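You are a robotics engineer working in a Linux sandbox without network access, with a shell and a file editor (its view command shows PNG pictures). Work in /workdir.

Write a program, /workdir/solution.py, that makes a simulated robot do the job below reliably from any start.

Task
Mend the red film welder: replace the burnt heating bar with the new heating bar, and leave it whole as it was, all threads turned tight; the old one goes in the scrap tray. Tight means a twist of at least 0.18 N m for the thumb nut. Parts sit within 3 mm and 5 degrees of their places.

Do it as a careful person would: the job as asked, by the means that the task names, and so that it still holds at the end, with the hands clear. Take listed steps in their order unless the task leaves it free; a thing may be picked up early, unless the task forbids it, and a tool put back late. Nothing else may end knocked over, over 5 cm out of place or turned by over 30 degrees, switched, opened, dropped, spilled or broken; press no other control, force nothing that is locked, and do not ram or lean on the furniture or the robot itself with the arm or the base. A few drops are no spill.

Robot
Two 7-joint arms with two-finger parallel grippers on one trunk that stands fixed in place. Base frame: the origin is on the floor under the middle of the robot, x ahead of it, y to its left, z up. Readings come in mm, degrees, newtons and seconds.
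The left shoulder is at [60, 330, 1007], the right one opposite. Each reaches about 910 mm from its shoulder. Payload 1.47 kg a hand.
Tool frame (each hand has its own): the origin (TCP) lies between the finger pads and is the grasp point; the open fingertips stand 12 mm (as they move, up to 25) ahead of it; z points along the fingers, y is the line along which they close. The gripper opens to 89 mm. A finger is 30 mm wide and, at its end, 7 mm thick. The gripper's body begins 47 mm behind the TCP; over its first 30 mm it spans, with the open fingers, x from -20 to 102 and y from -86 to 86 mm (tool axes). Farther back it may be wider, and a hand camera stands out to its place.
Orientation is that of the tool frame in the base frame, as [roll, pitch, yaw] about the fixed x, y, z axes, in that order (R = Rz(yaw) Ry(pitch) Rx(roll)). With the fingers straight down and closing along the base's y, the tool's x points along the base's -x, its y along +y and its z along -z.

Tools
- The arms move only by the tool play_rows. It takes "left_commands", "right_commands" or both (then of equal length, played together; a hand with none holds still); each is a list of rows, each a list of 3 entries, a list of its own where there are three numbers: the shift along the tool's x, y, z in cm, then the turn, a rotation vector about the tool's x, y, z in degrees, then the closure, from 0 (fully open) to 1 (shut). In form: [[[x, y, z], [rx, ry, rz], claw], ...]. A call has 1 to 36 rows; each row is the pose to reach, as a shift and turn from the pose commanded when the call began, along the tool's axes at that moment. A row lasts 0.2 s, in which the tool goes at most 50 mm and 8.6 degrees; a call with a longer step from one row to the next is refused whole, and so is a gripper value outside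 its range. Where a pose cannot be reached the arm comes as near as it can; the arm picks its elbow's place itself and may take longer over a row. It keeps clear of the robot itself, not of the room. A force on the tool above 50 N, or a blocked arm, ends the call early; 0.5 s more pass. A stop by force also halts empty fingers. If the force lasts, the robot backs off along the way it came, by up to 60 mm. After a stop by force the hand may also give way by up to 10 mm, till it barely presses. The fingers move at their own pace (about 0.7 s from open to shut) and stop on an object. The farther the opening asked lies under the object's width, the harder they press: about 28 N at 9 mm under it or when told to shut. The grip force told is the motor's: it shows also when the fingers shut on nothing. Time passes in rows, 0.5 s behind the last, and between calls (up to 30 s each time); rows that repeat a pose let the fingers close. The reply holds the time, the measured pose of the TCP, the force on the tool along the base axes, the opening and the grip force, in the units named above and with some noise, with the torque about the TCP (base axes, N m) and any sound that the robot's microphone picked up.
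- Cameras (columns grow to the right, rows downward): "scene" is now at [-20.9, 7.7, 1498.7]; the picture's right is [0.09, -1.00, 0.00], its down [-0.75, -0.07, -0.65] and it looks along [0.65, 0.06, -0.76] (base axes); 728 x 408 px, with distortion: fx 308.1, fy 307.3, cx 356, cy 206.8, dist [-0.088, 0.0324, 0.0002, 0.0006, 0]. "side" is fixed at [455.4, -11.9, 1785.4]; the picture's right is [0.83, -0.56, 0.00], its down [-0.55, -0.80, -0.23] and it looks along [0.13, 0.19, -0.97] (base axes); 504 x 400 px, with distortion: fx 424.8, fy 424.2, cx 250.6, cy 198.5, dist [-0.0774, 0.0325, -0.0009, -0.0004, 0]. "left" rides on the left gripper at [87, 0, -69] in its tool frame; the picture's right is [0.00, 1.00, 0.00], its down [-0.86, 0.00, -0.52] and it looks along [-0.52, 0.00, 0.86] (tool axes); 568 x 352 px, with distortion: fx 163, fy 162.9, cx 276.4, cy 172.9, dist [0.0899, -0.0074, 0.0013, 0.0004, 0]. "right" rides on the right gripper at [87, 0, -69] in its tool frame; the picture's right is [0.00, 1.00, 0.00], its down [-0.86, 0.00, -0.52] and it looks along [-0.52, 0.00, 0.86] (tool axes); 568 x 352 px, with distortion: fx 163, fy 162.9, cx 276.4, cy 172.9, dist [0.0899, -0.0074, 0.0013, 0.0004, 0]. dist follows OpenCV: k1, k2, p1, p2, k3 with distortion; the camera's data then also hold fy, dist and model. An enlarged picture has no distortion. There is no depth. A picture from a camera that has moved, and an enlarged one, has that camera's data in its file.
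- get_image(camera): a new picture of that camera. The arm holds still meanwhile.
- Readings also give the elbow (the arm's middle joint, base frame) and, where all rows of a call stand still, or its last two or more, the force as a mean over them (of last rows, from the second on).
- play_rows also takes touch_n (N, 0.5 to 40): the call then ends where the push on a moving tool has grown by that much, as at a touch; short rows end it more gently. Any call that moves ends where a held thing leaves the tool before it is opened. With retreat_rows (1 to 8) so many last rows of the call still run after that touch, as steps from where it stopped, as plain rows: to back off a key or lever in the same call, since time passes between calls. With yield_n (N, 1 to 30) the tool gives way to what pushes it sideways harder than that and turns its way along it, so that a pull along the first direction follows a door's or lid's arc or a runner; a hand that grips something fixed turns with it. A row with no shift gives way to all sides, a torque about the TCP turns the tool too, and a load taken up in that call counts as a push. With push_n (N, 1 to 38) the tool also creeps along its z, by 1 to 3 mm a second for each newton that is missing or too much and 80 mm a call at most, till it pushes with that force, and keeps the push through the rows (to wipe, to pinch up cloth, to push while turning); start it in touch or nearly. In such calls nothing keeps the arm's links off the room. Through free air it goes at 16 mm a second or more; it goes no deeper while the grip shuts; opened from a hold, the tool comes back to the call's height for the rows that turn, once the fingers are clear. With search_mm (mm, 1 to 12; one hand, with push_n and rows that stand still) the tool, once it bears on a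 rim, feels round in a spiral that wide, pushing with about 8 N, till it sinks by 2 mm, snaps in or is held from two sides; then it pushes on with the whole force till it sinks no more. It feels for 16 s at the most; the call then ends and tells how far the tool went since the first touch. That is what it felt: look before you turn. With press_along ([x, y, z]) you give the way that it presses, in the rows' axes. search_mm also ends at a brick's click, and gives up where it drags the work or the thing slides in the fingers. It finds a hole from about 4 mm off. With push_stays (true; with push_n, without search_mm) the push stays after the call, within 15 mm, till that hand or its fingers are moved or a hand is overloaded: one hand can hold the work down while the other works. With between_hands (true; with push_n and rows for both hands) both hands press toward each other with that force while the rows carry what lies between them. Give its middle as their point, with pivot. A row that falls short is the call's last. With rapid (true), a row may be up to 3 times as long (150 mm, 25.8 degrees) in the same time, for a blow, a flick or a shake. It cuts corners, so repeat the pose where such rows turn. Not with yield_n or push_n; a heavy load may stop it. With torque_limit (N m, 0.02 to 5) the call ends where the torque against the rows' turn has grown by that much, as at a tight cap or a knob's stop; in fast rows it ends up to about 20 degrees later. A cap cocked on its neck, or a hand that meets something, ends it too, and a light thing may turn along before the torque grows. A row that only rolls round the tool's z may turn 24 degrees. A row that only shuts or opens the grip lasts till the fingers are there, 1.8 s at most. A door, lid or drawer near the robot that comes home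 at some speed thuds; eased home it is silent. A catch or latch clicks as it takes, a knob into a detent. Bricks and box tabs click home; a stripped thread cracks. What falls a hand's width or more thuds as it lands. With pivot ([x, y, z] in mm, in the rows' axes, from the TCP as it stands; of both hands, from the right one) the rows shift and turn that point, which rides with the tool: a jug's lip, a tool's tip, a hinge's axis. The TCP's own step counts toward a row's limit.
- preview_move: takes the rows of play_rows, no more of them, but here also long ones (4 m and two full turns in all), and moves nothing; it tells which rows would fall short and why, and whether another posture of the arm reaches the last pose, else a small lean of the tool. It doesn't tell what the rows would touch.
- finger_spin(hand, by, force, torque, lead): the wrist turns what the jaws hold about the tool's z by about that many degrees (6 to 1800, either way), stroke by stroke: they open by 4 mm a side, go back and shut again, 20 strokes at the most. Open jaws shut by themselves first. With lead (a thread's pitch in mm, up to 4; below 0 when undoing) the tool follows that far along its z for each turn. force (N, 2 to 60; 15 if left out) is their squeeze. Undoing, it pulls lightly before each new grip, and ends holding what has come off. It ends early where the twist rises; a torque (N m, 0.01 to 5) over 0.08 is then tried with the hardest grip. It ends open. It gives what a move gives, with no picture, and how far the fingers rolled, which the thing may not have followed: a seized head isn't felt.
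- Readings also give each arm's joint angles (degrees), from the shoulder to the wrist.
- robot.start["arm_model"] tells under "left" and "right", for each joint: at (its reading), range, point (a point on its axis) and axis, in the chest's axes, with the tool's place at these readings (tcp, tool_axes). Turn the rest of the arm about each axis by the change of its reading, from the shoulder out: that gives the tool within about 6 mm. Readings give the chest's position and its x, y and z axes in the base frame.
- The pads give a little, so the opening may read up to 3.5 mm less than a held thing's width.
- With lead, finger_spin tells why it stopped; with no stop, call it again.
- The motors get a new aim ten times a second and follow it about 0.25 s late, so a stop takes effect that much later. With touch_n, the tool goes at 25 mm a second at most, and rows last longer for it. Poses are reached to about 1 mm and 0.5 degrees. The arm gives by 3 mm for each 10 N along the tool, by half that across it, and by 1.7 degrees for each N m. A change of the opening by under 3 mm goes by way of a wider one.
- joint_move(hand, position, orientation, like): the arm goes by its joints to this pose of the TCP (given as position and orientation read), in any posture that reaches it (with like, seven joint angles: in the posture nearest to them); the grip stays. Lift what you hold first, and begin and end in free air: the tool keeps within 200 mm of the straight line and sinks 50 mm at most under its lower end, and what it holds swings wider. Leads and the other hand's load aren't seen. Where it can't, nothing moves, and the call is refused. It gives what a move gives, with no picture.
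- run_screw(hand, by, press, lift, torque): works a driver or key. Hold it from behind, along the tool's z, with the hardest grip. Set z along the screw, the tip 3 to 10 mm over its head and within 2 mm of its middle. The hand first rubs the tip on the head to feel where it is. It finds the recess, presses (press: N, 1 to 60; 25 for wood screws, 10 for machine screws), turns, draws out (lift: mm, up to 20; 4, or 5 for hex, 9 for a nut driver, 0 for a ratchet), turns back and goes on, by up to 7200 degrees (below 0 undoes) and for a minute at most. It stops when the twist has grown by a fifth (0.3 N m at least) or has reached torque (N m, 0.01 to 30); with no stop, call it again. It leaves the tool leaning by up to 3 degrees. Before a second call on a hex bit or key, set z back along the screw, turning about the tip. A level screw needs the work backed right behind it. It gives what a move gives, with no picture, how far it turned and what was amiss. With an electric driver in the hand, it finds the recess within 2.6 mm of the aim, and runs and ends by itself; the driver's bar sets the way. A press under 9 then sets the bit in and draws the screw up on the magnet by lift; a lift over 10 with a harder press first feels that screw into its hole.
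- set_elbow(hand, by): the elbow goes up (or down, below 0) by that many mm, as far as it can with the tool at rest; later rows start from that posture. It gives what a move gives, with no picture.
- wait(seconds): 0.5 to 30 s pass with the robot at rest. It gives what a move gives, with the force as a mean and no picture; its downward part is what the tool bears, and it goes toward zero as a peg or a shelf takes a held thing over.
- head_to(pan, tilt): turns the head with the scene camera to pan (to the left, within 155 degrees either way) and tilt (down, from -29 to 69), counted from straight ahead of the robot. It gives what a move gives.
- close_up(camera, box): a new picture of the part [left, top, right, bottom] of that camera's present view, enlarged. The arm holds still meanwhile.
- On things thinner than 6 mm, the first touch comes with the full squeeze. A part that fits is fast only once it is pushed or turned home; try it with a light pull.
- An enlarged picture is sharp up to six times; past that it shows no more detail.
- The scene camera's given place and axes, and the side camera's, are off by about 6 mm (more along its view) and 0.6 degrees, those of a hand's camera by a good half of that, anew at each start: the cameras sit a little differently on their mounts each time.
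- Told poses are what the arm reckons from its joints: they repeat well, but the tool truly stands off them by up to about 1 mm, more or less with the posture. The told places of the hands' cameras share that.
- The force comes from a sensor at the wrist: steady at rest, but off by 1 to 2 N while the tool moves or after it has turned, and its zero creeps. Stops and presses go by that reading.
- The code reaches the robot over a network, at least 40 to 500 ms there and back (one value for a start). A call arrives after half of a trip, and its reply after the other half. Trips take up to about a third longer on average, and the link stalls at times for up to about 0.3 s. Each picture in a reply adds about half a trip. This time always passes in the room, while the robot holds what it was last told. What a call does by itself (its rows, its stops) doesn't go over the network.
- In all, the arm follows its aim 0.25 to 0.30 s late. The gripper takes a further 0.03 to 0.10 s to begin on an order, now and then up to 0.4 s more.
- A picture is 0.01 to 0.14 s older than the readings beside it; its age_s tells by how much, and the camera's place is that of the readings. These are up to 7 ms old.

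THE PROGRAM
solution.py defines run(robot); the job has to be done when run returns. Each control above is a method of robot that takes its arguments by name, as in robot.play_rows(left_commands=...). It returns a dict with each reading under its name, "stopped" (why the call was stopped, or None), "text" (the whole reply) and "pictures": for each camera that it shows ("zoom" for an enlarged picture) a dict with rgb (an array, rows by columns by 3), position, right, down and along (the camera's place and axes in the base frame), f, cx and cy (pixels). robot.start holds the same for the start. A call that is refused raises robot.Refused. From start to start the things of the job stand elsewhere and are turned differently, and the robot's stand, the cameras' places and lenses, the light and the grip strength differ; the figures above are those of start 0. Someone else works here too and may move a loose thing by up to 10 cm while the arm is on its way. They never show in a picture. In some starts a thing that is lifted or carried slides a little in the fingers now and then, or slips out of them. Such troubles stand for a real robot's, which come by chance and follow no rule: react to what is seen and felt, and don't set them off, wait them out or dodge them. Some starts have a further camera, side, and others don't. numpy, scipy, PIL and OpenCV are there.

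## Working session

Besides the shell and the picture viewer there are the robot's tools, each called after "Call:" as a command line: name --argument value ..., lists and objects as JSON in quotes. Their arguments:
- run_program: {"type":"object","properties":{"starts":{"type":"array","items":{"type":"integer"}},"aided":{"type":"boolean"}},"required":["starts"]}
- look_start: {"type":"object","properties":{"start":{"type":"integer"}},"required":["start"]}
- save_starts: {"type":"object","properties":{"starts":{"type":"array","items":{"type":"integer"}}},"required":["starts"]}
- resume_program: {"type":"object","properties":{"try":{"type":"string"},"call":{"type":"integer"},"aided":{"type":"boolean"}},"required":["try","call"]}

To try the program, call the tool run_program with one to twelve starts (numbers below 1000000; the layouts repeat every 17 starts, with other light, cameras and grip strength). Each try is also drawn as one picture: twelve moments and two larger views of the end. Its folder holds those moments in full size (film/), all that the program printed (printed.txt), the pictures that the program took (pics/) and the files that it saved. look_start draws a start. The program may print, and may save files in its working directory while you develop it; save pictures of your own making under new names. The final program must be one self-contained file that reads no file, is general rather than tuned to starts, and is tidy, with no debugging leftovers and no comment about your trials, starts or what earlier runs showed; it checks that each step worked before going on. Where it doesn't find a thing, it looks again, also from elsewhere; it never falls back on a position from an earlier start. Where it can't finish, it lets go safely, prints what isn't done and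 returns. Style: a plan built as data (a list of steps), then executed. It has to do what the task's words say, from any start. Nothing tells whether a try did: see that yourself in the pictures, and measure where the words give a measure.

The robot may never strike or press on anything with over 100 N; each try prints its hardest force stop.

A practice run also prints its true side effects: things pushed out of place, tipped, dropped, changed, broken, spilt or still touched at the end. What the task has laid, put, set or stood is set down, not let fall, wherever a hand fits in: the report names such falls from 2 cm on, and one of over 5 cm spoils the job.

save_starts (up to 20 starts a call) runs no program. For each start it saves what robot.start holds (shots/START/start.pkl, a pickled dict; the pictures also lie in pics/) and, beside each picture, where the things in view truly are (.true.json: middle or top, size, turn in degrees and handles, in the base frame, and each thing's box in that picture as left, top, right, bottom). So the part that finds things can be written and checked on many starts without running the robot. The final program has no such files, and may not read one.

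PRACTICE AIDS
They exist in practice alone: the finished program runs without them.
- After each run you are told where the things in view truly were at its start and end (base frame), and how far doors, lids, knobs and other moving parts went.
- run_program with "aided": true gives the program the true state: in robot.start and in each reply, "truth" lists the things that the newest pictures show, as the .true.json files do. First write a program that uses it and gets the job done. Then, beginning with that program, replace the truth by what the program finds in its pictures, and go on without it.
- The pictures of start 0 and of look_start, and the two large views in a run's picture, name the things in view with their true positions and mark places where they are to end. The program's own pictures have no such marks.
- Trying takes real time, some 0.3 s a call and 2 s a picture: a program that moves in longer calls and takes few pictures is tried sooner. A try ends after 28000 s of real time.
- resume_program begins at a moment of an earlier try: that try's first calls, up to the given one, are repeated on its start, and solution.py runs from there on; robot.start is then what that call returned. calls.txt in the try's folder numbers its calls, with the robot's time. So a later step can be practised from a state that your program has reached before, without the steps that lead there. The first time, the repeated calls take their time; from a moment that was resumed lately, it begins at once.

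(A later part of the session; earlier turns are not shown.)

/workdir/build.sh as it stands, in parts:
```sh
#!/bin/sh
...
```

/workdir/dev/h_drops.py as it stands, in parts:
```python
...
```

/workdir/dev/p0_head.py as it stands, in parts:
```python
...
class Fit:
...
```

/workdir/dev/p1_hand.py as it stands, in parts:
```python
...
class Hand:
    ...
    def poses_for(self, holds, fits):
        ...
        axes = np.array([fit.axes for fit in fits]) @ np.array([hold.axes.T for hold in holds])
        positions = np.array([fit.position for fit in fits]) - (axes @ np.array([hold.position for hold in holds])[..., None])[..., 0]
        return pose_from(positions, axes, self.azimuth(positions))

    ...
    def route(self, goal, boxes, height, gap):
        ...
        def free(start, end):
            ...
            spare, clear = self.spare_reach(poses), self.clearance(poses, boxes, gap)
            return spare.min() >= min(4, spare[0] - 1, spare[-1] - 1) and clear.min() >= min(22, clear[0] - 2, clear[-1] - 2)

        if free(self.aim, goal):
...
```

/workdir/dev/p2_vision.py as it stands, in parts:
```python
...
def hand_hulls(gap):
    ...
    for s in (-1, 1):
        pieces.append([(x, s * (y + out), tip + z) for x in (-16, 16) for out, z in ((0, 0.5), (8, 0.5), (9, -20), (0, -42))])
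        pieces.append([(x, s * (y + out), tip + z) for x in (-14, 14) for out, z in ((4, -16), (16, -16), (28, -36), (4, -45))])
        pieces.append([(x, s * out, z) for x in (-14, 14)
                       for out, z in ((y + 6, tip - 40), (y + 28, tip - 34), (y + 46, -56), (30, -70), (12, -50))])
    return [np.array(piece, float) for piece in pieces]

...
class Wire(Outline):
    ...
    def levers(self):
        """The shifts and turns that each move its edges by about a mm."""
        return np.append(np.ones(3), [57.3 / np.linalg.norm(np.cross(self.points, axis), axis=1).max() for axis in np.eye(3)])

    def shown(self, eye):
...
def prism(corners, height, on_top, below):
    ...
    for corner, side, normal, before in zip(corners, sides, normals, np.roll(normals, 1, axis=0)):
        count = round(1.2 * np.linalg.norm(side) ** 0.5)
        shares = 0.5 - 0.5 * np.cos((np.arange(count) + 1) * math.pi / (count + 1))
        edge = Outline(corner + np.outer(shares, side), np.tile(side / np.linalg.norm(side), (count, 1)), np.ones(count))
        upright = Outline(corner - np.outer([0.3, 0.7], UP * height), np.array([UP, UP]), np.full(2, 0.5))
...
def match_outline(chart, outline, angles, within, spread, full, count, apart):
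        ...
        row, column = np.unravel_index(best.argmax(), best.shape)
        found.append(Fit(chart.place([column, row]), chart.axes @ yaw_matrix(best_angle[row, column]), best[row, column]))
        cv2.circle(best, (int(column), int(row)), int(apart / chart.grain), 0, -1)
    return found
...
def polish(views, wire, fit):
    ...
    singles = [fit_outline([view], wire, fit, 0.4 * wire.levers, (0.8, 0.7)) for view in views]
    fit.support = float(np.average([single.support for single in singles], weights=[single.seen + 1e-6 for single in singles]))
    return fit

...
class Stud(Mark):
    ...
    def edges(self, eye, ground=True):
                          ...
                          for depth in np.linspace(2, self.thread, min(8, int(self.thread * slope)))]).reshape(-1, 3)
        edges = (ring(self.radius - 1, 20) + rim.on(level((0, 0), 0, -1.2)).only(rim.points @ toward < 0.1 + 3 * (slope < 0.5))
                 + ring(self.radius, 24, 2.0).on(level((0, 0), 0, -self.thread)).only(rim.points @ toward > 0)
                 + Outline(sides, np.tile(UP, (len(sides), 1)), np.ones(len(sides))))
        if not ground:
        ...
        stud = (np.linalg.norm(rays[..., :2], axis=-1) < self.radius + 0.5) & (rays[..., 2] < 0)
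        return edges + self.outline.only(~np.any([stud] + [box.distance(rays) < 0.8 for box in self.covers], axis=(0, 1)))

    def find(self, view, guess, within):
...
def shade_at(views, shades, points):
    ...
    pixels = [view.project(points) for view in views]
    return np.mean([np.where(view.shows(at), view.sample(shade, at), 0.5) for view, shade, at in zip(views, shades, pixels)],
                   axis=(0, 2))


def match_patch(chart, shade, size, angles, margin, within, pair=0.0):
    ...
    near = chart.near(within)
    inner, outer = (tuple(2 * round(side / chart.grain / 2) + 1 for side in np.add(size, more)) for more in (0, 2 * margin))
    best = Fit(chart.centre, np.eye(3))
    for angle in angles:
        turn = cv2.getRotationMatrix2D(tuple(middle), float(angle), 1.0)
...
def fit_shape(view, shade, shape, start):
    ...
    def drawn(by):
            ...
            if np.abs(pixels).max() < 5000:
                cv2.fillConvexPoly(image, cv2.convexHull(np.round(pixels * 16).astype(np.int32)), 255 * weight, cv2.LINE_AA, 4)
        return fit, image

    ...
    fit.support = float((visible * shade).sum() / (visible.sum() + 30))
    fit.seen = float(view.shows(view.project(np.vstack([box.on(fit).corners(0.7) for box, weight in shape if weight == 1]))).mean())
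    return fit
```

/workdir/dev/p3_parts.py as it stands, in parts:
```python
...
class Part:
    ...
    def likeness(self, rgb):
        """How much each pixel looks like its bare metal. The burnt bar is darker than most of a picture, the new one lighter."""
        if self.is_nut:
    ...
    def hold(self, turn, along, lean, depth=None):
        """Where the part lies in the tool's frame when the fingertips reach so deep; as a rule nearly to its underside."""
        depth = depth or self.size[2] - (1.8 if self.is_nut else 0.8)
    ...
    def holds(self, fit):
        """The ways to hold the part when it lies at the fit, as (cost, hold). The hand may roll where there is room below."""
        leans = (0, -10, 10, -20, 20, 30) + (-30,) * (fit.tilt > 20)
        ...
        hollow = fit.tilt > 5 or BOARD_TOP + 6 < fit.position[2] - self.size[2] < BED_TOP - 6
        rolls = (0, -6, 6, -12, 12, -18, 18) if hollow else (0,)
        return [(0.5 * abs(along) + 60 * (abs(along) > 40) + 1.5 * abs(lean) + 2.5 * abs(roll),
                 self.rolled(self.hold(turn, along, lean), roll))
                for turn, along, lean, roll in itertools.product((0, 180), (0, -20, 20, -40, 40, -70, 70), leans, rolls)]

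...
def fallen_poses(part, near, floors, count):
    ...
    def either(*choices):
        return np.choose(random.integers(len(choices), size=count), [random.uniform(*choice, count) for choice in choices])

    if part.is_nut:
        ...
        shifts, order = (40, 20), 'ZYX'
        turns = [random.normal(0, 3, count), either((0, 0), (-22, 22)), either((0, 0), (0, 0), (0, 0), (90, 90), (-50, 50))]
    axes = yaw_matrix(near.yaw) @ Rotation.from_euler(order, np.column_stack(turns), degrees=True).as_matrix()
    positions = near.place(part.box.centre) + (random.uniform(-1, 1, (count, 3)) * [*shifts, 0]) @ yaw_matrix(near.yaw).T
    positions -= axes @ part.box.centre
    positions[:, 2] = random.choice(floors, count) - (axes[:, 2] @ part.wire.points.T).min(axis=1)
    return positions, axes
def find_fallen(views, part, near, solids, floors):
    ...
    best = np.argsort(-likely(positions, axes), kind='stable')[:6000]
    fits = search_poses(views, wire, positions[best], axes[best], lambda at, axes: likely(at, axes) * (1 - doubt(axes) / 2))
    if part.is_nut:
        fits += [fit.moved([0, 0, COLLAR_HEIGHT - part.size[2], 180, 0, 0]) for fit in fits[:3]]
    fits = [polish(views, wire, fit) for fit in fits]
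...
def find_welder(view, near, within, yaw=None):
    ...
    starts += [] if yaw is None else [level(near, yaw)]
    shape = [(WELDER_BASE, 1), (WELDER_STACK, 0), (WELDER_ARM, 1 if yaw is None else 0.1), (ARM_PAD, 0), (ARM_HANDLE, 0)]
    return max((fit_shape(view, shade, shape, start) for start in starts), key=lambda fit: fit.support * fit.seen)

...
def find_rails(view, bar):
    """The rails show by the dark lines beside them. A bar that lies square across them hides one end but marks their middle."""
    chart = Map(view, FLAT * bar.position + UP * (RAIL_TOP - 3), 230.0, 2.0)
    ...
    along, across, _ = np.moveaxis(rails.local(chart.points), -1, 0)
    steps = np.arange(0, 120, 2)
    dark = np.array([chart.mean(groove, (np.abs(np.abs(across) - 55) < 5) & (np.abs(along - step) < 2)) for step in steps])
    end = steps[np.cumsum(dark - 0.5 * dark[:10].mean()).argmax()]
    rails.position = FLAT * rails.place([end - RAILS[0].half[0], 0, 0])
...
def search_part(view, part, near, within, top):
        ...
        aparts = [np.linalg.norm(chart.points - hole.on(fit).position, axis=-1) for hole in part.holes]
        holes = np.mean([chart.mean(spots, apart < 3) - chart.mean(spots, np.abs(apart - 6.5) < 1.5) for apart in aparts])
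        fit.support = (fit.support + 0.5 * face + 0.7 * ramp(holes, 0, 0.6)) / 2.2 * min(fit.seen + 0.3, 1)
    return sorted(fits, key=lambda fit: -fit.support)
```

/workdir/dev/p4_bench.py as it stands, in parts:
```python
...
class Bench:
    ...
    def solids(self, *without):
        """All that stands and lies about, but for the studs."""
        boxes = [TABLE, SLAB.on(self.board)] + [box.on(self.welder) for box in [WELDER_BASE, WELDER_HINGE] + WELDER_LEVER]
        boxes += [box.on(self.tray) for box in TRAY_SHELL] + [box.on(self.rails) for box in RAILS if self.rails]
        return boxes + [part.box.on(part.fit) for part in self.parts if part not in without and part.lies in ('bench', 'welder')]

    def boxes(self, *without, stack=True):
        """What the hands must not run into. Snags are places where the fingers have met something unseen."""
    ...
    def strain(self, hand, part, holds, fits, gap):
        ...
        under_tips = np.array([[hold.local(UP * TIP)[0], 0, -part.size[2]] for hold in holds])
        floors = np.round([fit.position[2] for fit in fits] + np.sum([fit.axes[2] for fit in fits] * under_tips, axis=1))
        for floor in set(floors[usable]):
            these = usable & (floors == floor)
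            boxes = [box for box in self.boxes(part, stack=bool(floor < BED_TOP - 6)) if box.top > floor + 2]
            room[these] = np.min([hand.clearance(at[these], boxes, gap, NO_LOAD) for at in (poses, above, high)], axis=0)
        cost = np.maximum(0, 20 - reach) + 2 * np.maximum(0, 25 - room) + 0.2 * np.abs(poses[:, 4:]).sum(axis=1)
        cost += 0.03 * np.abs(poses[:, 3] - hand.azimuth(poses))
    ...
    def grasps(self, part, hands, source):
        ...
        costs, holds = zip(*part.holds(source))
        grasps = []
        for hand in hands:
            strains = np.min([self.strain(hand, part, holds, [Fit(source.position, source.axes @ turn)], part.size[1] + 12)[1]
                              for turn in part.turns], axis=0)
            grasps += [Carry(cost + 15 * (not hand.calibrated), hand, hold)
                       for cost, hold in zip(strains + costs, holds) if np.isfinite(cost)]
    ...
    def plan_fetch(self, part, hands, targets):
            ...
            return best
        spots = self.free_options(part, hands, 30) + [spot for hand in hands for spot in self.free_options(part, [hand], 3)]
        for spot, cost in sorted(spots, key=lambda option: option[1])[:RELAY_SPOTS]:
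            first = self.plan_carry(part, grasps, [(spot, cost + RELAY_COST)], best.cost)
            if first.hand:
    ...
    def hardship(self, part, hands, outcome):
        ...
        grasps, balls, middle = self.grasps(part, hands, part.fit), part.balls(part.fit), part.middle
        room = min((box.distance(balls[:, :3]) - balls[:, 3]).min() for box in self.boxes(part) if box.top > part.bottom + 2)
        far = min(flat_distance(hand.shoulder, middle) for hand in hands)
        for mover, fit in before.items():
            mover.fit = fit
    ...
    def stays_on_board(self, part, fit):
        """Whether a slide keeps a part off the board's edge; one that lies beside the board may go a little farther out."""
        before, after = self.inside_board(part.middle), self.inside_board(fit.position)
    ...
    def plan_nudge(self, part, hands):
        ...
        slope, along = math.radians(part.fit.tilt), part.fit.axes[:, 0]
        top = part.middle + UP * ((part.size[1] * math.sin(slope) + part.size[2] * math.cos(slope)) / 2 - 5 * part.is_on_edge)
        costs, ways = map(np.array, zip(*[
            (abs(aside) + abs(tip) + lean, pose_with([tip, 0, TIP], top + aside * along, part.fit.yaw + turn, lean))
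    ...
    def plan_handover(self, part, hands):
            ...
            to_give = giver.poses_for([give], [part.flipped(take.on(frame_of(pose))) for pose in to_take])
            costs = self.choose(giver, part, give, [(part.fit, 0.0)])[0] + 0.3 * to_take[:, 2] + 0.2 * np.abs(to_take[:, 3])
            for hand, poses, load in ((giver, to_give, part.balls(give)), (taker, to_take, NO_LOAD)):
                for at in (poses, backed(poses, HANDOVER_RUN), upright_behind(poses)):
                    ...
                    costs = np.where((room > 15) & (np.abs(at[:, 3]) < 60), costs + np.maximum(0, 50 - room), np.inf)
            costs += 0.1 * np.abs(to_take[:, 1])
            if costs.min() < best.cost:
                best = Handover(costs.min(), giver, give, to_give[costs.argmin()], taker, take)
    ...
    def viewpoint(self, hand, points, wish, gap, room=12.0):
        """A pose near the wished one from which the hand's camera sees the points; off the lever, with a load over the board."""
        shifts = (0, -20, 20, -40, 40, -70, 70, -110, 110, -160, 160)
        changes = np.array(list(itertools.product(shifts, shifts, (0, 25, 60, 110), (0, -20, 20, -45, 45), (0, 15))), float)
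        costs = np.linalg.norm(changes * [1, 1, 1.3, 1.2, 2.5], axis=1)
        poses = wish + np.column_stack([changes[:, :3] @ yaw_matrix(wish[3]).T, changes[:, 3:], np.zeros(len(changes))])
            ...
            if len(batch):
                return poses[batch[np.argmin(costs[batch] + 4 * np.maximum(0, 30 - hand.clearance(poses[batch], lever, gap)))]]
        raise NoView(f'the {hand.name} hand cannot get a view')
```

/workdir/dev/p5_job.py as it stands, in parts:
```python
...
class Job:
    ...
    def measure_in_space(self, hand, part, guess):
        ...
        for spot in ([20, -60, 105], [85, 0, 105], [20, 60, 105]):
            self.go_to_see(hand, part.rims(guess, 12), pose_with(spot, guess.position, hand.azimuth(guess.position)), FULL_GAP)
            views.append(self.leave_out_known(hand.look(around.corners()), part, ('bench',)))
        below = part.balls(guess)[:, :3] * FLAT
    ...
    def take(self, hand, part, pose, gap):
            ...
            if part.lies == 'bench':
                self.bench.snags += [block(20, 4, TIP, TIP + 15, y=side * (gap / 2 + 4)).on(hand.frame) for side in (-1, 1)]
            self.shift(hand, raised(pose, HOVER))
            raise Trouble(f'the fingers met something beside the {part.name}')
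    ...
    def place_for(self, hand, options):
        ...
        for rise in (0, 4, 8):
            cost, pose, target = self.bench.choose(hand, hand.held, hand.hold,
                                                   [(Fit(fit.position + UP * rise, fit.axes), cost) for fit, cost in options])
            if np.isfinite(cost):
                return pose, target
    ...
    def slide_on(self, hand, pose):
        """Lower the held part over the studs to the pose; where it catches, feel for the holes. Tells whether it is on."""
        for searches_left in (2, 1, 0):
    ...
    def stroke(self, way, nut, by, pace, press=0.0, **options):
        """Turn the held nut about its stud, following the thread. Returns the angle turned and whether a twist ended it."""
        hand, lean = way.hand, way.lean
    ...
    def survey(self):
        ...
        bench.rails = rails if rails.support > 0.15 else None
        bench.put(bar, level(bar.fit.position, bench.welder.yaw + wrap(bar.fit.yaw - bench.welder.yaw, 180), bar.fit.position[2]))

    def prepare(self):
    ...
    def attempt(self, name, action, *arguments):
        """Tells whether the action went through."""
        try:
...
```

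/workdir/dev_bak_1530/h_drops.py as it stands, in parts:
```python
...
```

```bash
cd /workdir && cp -r dev dev_bak_1900 && ./py <<'E'
from dev.ed import *
sub(H,"""        positions = np.array([fit.position for fit in fits]) - (axes @ np.array([hold.position for hold in holds])[..., None])[..., 0]
""","""        offsets = axes @ np.array([hold.position for hold in holds])[..., None]
        positions = np.array([fit.position for fit in fits]) - offsets[..., 0]
""")
sub(H,"""            return spare.min() >= min(4, spare[0] - 1, spare[-1] - 1) and clear.min() >= min(22, clear[0] - 2, clear[-1] - 2)
""","""            return (spare.min() >= min(4, spare[0] - 1, spare[-1] - 1)
                    and clear.min() >= min(22, clear[0] - 2, clear[-1] - 2))
""")
sub(V,"""        pieces.append([(x, s * (y + out), tip + z) for x in (-16, 16) for out, z in ((0, 0.5), (8, 0.5), (9, -20), (0, -42))])
        pieces.append([(x, s * (y + out), tip + z) for x in (-14, 14) for out, z in ((4, -16), (16, -16), (28, -36), (4, -45))])
""","""        pieces.append([(x, s * (y + out), tip + z) for x in (-16, 16)
                       for out, z in ((0, 0.5), (8, 0.5), (9, -20), (0, -42))])
        pieces.append([(x, s * (y + out), tip + z) for x in (-14, 14)
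                       for out, z in ((4, -16), (16, -16), (28, -36), (4, -45))])
""")
sub(V,"""        return np.append(np.ones(3), [57.3 / np.linalg.norm(np.cross(self.points, axis), axis=1).max() for axis in np.eye(3)])
""","""        arms = np.array([np.linalg.norm(np.cross(self.points, axis), axis=1).max() for axis in np.eye(3)])
        return np.append(np.ones(3), np.degrees(1 / arms))
""")
sub(V,"""        count = round(1.2 * np.linalg.norm(side) ** 0.5)
""","""        length = np.linalg.norm(side)
        count = round(1.2 * length ** 0.5)
""")
sub(V,"np.tile(side / np.linalg.norm(side), (count, 1))","np.tile(side / length, (count, 1))")
sub(V,"""        found.append(Fit(chart.place([column, row]), chart.axes @ yaw_matrix(best_angle[row, column]), best[row, column]))
""","""        axes = chart.axes @ yaw_matrix(best_angle[row, column])
        found.append(Fit(chart.place([column, row]), axes, best[row, column]))
""")
sub(V,"""    fit.support = float(np.average([single.support for single in singles], weights=[single.seen + 1e-6 for single in singles]))
""","""    weights = [single.seen + 1e-6 for single in singles]
    fit.support = float(np.average([single.support for single in singles], weights=weights))
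""")
sub(V,"""        edges = (ring(self.radius - 1, 20) + rim.on(level((0, 0), 0, -1.2)).only(rim.points @ toward < 0.1 + 3 * (slope < 0.5))
""","""        edges = (ring(self.radius - 1, 20)
                 + rim.on(level((0, 0), 0, -1.2)).only(rim.points @ toward < 0.1 + 3 * (slope < 0.5))
""")
sub(V,"""        return edges + self.outline.only(~np.any([stud] + [box.distance(rays) < 0.8 for box in self.covers], axis=(0, 1)))
""","""        hidden = np.any([stud] + [box.distance(rays) < 0.8 for box in self.covers], axis=(0, 1))
        return edges + self.outline.only(~hidden)
""")
sub(V,"""    return np.mean([np.where(view.shows(at), view.sample(shade, at), 0.5) for view, shade, at in zip(views, shades, pixels)],
                   axis=(0, 2))
""","""    return np.mean([np.where(view.shows(at), view.sample(shade, at), 0.5)
                    for view, shade, at in zip(views, shades, pixels)], axis=(0, 2))
""")
sub(V,"""    inner, outer = (tuple(2 * round(side / chart.grain / 2) + 1 for side in np.add(size, more)) for more in (0, 2 * margin))
""","""    inner, outer = (tuple(2 * round(side / chart.grain / 2) + 1 for side in np.add(size, more))
                    for more in (0, 2 * margin))
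""")
sub(V,"""                cv2.fillConvexPoly(image, cv2.convexHull(np.round(pixels * 16).astype(np.int32)), 255 * weight, cv2.LINE_AA, 4)
""","""                hull = cv2.convexHull(np.round(pixels * 16).astype(np.int32))
                cv2.fillConvexPoly(image, hull, 255 * weight, cv2.LINE_AA, 4)
""")
sub(V,"""    fit.seen = float(view.shows(view.project(np.vstack([box.on(fit).corners(0.7) for box, weight in shape if weight == 1]))).mean())
""","""    corners = np.vstack([box.on(fit).corners(0.7) for box, weight in shape if weight == 1])
    fit.seen = float(view.shows(view.project(corners)).mean())
""")
sub(P,'"""How much each pixel looks like its bare metal. The burnt bar is darker than most of a picture, the new one lighter."""','"""How much each pixel looks like its bare metal. The burnt bar is dark, the new one light."""')
sub(P,'when the fingertips reach so deep; as a rule nearly to its underside."""','when the fingertips reach so deep, or nearly to its underside."""')
sub(P,'"""The ways to hold the part when it lies at the fit, as (cost, hold). The hand may roll where there is room below."""','"""The ways to hold the part at a fit, as (cost, hold). The hand may roll where there is room below."""')
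sub(P,"""        rolls = (0, -6, 6, -12, 12, -18, 18) if hollow else (0,)
""","""        alongs, rolls = (0, -20, 20, -40, 40, -70, 70), (0, -6, 6, -12, 12, -18, 18) if hollow else (0,)
""")
sub(P,"itertools.product((0, 180), (0, -20, 20, -40, 40, -70, 70), leans, rolls)]","itertools.product((0, 180), alongs, leans, rolls)]")
sub(P,"""        return np.choose(random.integers(len(choices), size=count), [random.uniform(*choice, count) for choice in choices])
""","""        picks = random.integers(len(choices), size=count)
        return np.choose(picks, [random.uniform(*choice, count) for choice in choices])
""")
sub(P,"""        turns = [random.normal(0, 3, count), either((0, 0), (-22, 22)), either((0, 0), (0, 0), (0, 0), (90, 90), (-50, 50))]
""","""        turns = [random.normal(0, 3, count), either((0, 0), (-22, 22)),
                 either((0, 0), (0, 0), (0, 0), (90, 90), (-50, 50))]
""")
sub(P,"""    positions = near.place(part.box.centre) + (random.uniform(-1, 1, (count, 3)) * [*shifts, 0]) @ yaw_matrix(near.yaw).T
    positions -= axes @ part.box.centre
""","""    scatter = (random.uniform(-1, 1, (count, 3)) * [*shifts, 0]) @ yaw_matrix(near.yaw).T
    positions = near.place(part.box.centre) + scatter - axes @ part.box.centre
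""")
sub(P,"""    fits = search_poses(views, wire, positions[best], axes[best], lambda at, axes: likely(at, axes) * (1 - doubt(axes) / 2))
""","""    fits = search_poses(views, wire, positions[best], axes[best],
                        lambda at, axes: likely(at, axes) * (1 - doubt(axes) / 2))
""")
sub(P,"""    shape = [(WELDER_BASE, 1), (WELDER_STACK, 0), (WELDER_ARM, 1 if yaw is None else 0.1), (ARM_PAD, 0), (ARM_HANDLE, 0)]
""","""    arm_weight = 1 if yaw is None else 0.1
    shape = [(WELDER_BASE, 1), (WELDER_STACK, 0), (WELDER_ARM, arm_weight), (ARM_PAD, 0), (ARM_HANDLE, 0)]
""")
sub(P,'"""The rails show by the dark lines beside them. A bar that lies square across them hides one end but marks their middle."""','"""The rails show by the dark lines beside them. A bar square across them hides one end but marks their middle."""')
sub(P,"""    steps = np.arange(0, 120, 2)
    dark = np.array([chart.mean(groove, (np.abs(np.abs(across) - 55) < 5) & (np.abs(along - step) < 2)) for step in steps])
""","""    steps, on_rail = np.arange(0, 120, 2), np.abs(np.abs(across) - 55) < 5
    dark = np.array([chart.mean(groove, on_rail & (np.abs(along - step) < 2)) for step in steps])
""")
sub(P,"""        holes = np.mean([chart.mean(spots, apart < 3) - chart.mean(spots, np.abs(apart - 6.5) < 1.5) for apart in aparts])
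""","""        holes = np.mean([chart.mean(spots, apart < 3) - chart.mean(spots, np.abs(apart - 6.5) < 1.5)
                         for apart in aparts])
""")
sub(B,"""        boxes = [TABLE, SLAB.on(self.board)] + [box.on(self.welder) for box in [WELDER_BASE, WELDER_HINGE] + WELDER_LEVER]
""","""        boxes = [TABLE, SLAB.on(self.board)]
        boxes += [box.on(self.welder) for box in [WELDER_BASE, WELDER_HINGE] + WELDER_LEVER]
""")
sub(B,"""        return boxes + [part.box.on(part.fit) for part in self.parts if part not in without and part.lies in ('bench', 'welder')]
""","""        return boxes + [part.box.on(part.fit) for part in self.parts
                        if part not in without and part.lies in ('bench', 'welder')]
""")
sub(B,"""        floors = np.round([fit.position[2] for fit in fits] + np.sum([fit.axes[2] for fit in fits] * under_tips, axis=1))
""","""        tops, uprights = [fit.position[2] for fit in fits], [fit.axes[2] for fit in fits]
        floors = np.round(tops + np.sum(uprights * under_tips, axis=1))
""")
sub(B,"""            room[these] = np.min([hand.clearance(at[these], boxes, gap, NO_LOAD) for at in (poses, above, high)], axis=0)
""","""            rooms = [hand.clearance(at[these], boxes, gap, NO_LOAD) for at in (poses, above, high)]
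            room[these] = np.min(rooms, axis=0)
""")
sub(B,"""        grasps = []
        for hand in hands:
            strains = np.min([self.strain(hand, part, holds, [Fit(source.position, source.axes @ turn)], part.size[1] + 12)[1]
                              for turn in part.turns], axis=0)
""","""        fits, grasps = [Fit(source.position, source.axes @ turn) for turn in part.turns], []
        for hand in hands:
            strains = np.min([self.strain(hand, part, holds, [fit], part.size[1] + 12)[1] for fit in fits], axis=0)
""")
sub(B,"""        spots = self.free_options(part, hands, 30) + [spot for hand in hands for spot in self.free_options(part, [hand], 3)]
""","""        spots = self.free_options(part, hands, 30)
        spots += [spot for hand in hands for spot in self.free_options(part, [hand], 3)]
""")
sub(B,"""        room = min((box.distance(balls[:, :3]) - balls[:, 3]).min() for box in self.boxes(part) if box.top > part.bottom + 2)
""","""        room = min((box.distance(balls[:, :3]) - balls[:, 3]).min()
                   for box in self.boxes(part) if box.top > part.bottom + 2)
""")
sub(B,'''"""Whether a slide keeps a part off the board's edge; one that lies beside the board may go a little farther out."""''','''"""Whether a slide keeps a part off the board's edge; one beside the board may go a little farther out."""''')
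sub(B,"""        top = part.middle + UP * ((part.size[1] * math.sin(slope) + part.size[2] * math.cos(slope)) / 2 - 5 * part.is_on_edge)
""","""        height = part.size[1] * math.sin(slope) + part.size[2] * math.cos(slope)
        top = part.middle + UP * (height / 2 - 5 * part.is_on_edge)
""")
sub(B,"""            costs = self.choose(giver, part, give, [(part.fit, 0.0)])[0] + 0.3 * to_take[:, 2] + 0.2 * np.abs(to_take[:, 3])
""","""            costs = self.choose(giver, part, give, [(part.fit, 0.0)])[0] + np.abs(to_take[:, 1:4]) @ [0.1, 0.3, 0.2]
""")
sub(B,"""            costs += 0.1 * np.abs(to_take[:, 1])
""","")
sub(B,'''"""A pose near the wished one from which the hand's camera sees the points; off the lever, with a load over the board."""''','''"""A pose near the wished one from which the hand sees the points, off the lever and with a load over the board."""''')
sub(B,"""        shifts = (0, -20, 20, -40, 40, -70, 70, -110, 110, -160, 160)
        changes = np.array(list(itertools.product(shifts, shifts, (0, 25, 60, 110), (0, -20, 20, -45, 45), (0, 15))), float)
""","""        shifts, turns = (0, -20, 20, -40, 40, -70, 70, -110, 110, -160, 160), (0, -20, 20, -45, 45)
        changes = np.array(list(itertools.product(shifts, shifts, (0, 25, 60, 110), turns, (0, 15))), float)
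""")
sub(B,"""                return poses[batch[np.argmin(costs[batch] + 4 * np.maximum(0, 30 - hand.clearance(poses[batch], lever, gap)))]]
""","""                crowding = np.maximum(0, 30 - hand.clearance(poses[batch], lever, gap))
                return poses[batch[np.argmin(costs[batch] + 4 * crowding)]]
""")
sub(J,"""            self.go_to_see(hand, part.rims(guess, 12), pose_with(spot, guess.position, hand.azimuth(guess.position)), FULL_GAP)
""","""            wish = pose_with(spot, guess.position, hand.azimuth(guess.position))
            self.go_to_see(hand, part.rims(guess, 12), wish, FULL_GAP)
""")
sub(J,"""                self.bench.snags += [block(20, 4, TIP, TIP + 15, y=side * (gap / 2 + 4)).on(hand.frame) for side in (-1, 1)]
""","""                under_tips = [block(20, 4, TIP, TIP + 15, y=side * (gap / 2 + 4)) for side in (-1, 1)]
                self.bench.snags += [box.on(hand.frame) for box in under_tips]
""")
sub(J,"""            cost, pose, target = self.bench.choose(hand, hand.held, hand.hold,
                                                   [(Fit(fit.position + UP * rise, fit.axes), cost) for fit, cost in options])
""","""            lifted = [(Fit(fit.position + UP * rise, fit.axes), cost) for fit, cost in options]
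            cost, pose, target = self.bench.choose(hand, hand.held, hand.hold, lifted)
""")
sub(J,'"""Lower the held part over the studs to the pose; where it catches, feel for the holes. Tells whether it is on."""','"""Lower the held part over the studs; where it catches, feel for the holes. Tells whether it is on."""')
sub(J,'"""Turn the held nut about its stud, following the thread. Returns the angle turned and whether a twist ended it."""','"""Turn the held nut along its thread. Returns the angle turned and whether a twist ended the turn."""')
sub(J,"""        bench.put(bar, level(bar.fit.position, bench.welder.yaw + wrap(bar.fit.yaw - bench.welder.yaw, 180), bar.fit.position[2]))
""","""        yaw = bench.welder.yaw + wrap(bar.fit.yaw - bench.welder.yaw, 180)
        bench.put(bar, level(bar.fit.position, yaw, bar.fit.position[2]))
""")
sub(J,'''        """Tells whether the action went through."""
        try:
            action(*arguments)
        except (Trouble, self.robot.Refused) as trouble:''','''        """Tells whether the action went through. A picture that gives nothing to reckon with is a trouble too."""
        try:
            action(*arguments)
        except (Trouble, self.robot.Refused, ValueError, cv2.error) as trouble:''')
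E
grep -n '.\{121,\}' dev/p[0-5]*.py | sed 's/^dev.//'; export OMP_NUM_THREADS=1; ./mocks.sh 4 11 2 10
```

```text
p4_bench.py:388:        """A pose near the wished one from which the hand sees the points, off the lever and with a load over the board."""
===== 11 The welder is mended.   t=868 cpu 39 relays 0 cal 2 [('l', 0, 200), ('l', 20, 140)]
===== 10 The welder is mended.   t=1021 cpu 38 relays 2 cal 2 [('l', 0, 225), ('l', 32, 110)]
===== 4 The welder is mended.   t=769 cpu 34 relays 2 cal 2 [('r', 0, 185), ('r', 0, 270)]
===== 2 The welder is mended.   t=881 cpu 37 relays 0 cal 1 [('l', 0, 215), ('l', 26, 110)]
```

```bash
cd /workdir && ./py <<'E'
from dev.ed import *
sub(B,'''"""A pose near the wished one from which the hand sees the points, off the lever and with a load over the board."""''','''"""A pose near the wished one from which the hand sees the points: off the lever, any load over the board."""''')
E
./build.sh dev/p9_debug.py dev/h_drops.py
```

```text
2668 solution.py
```

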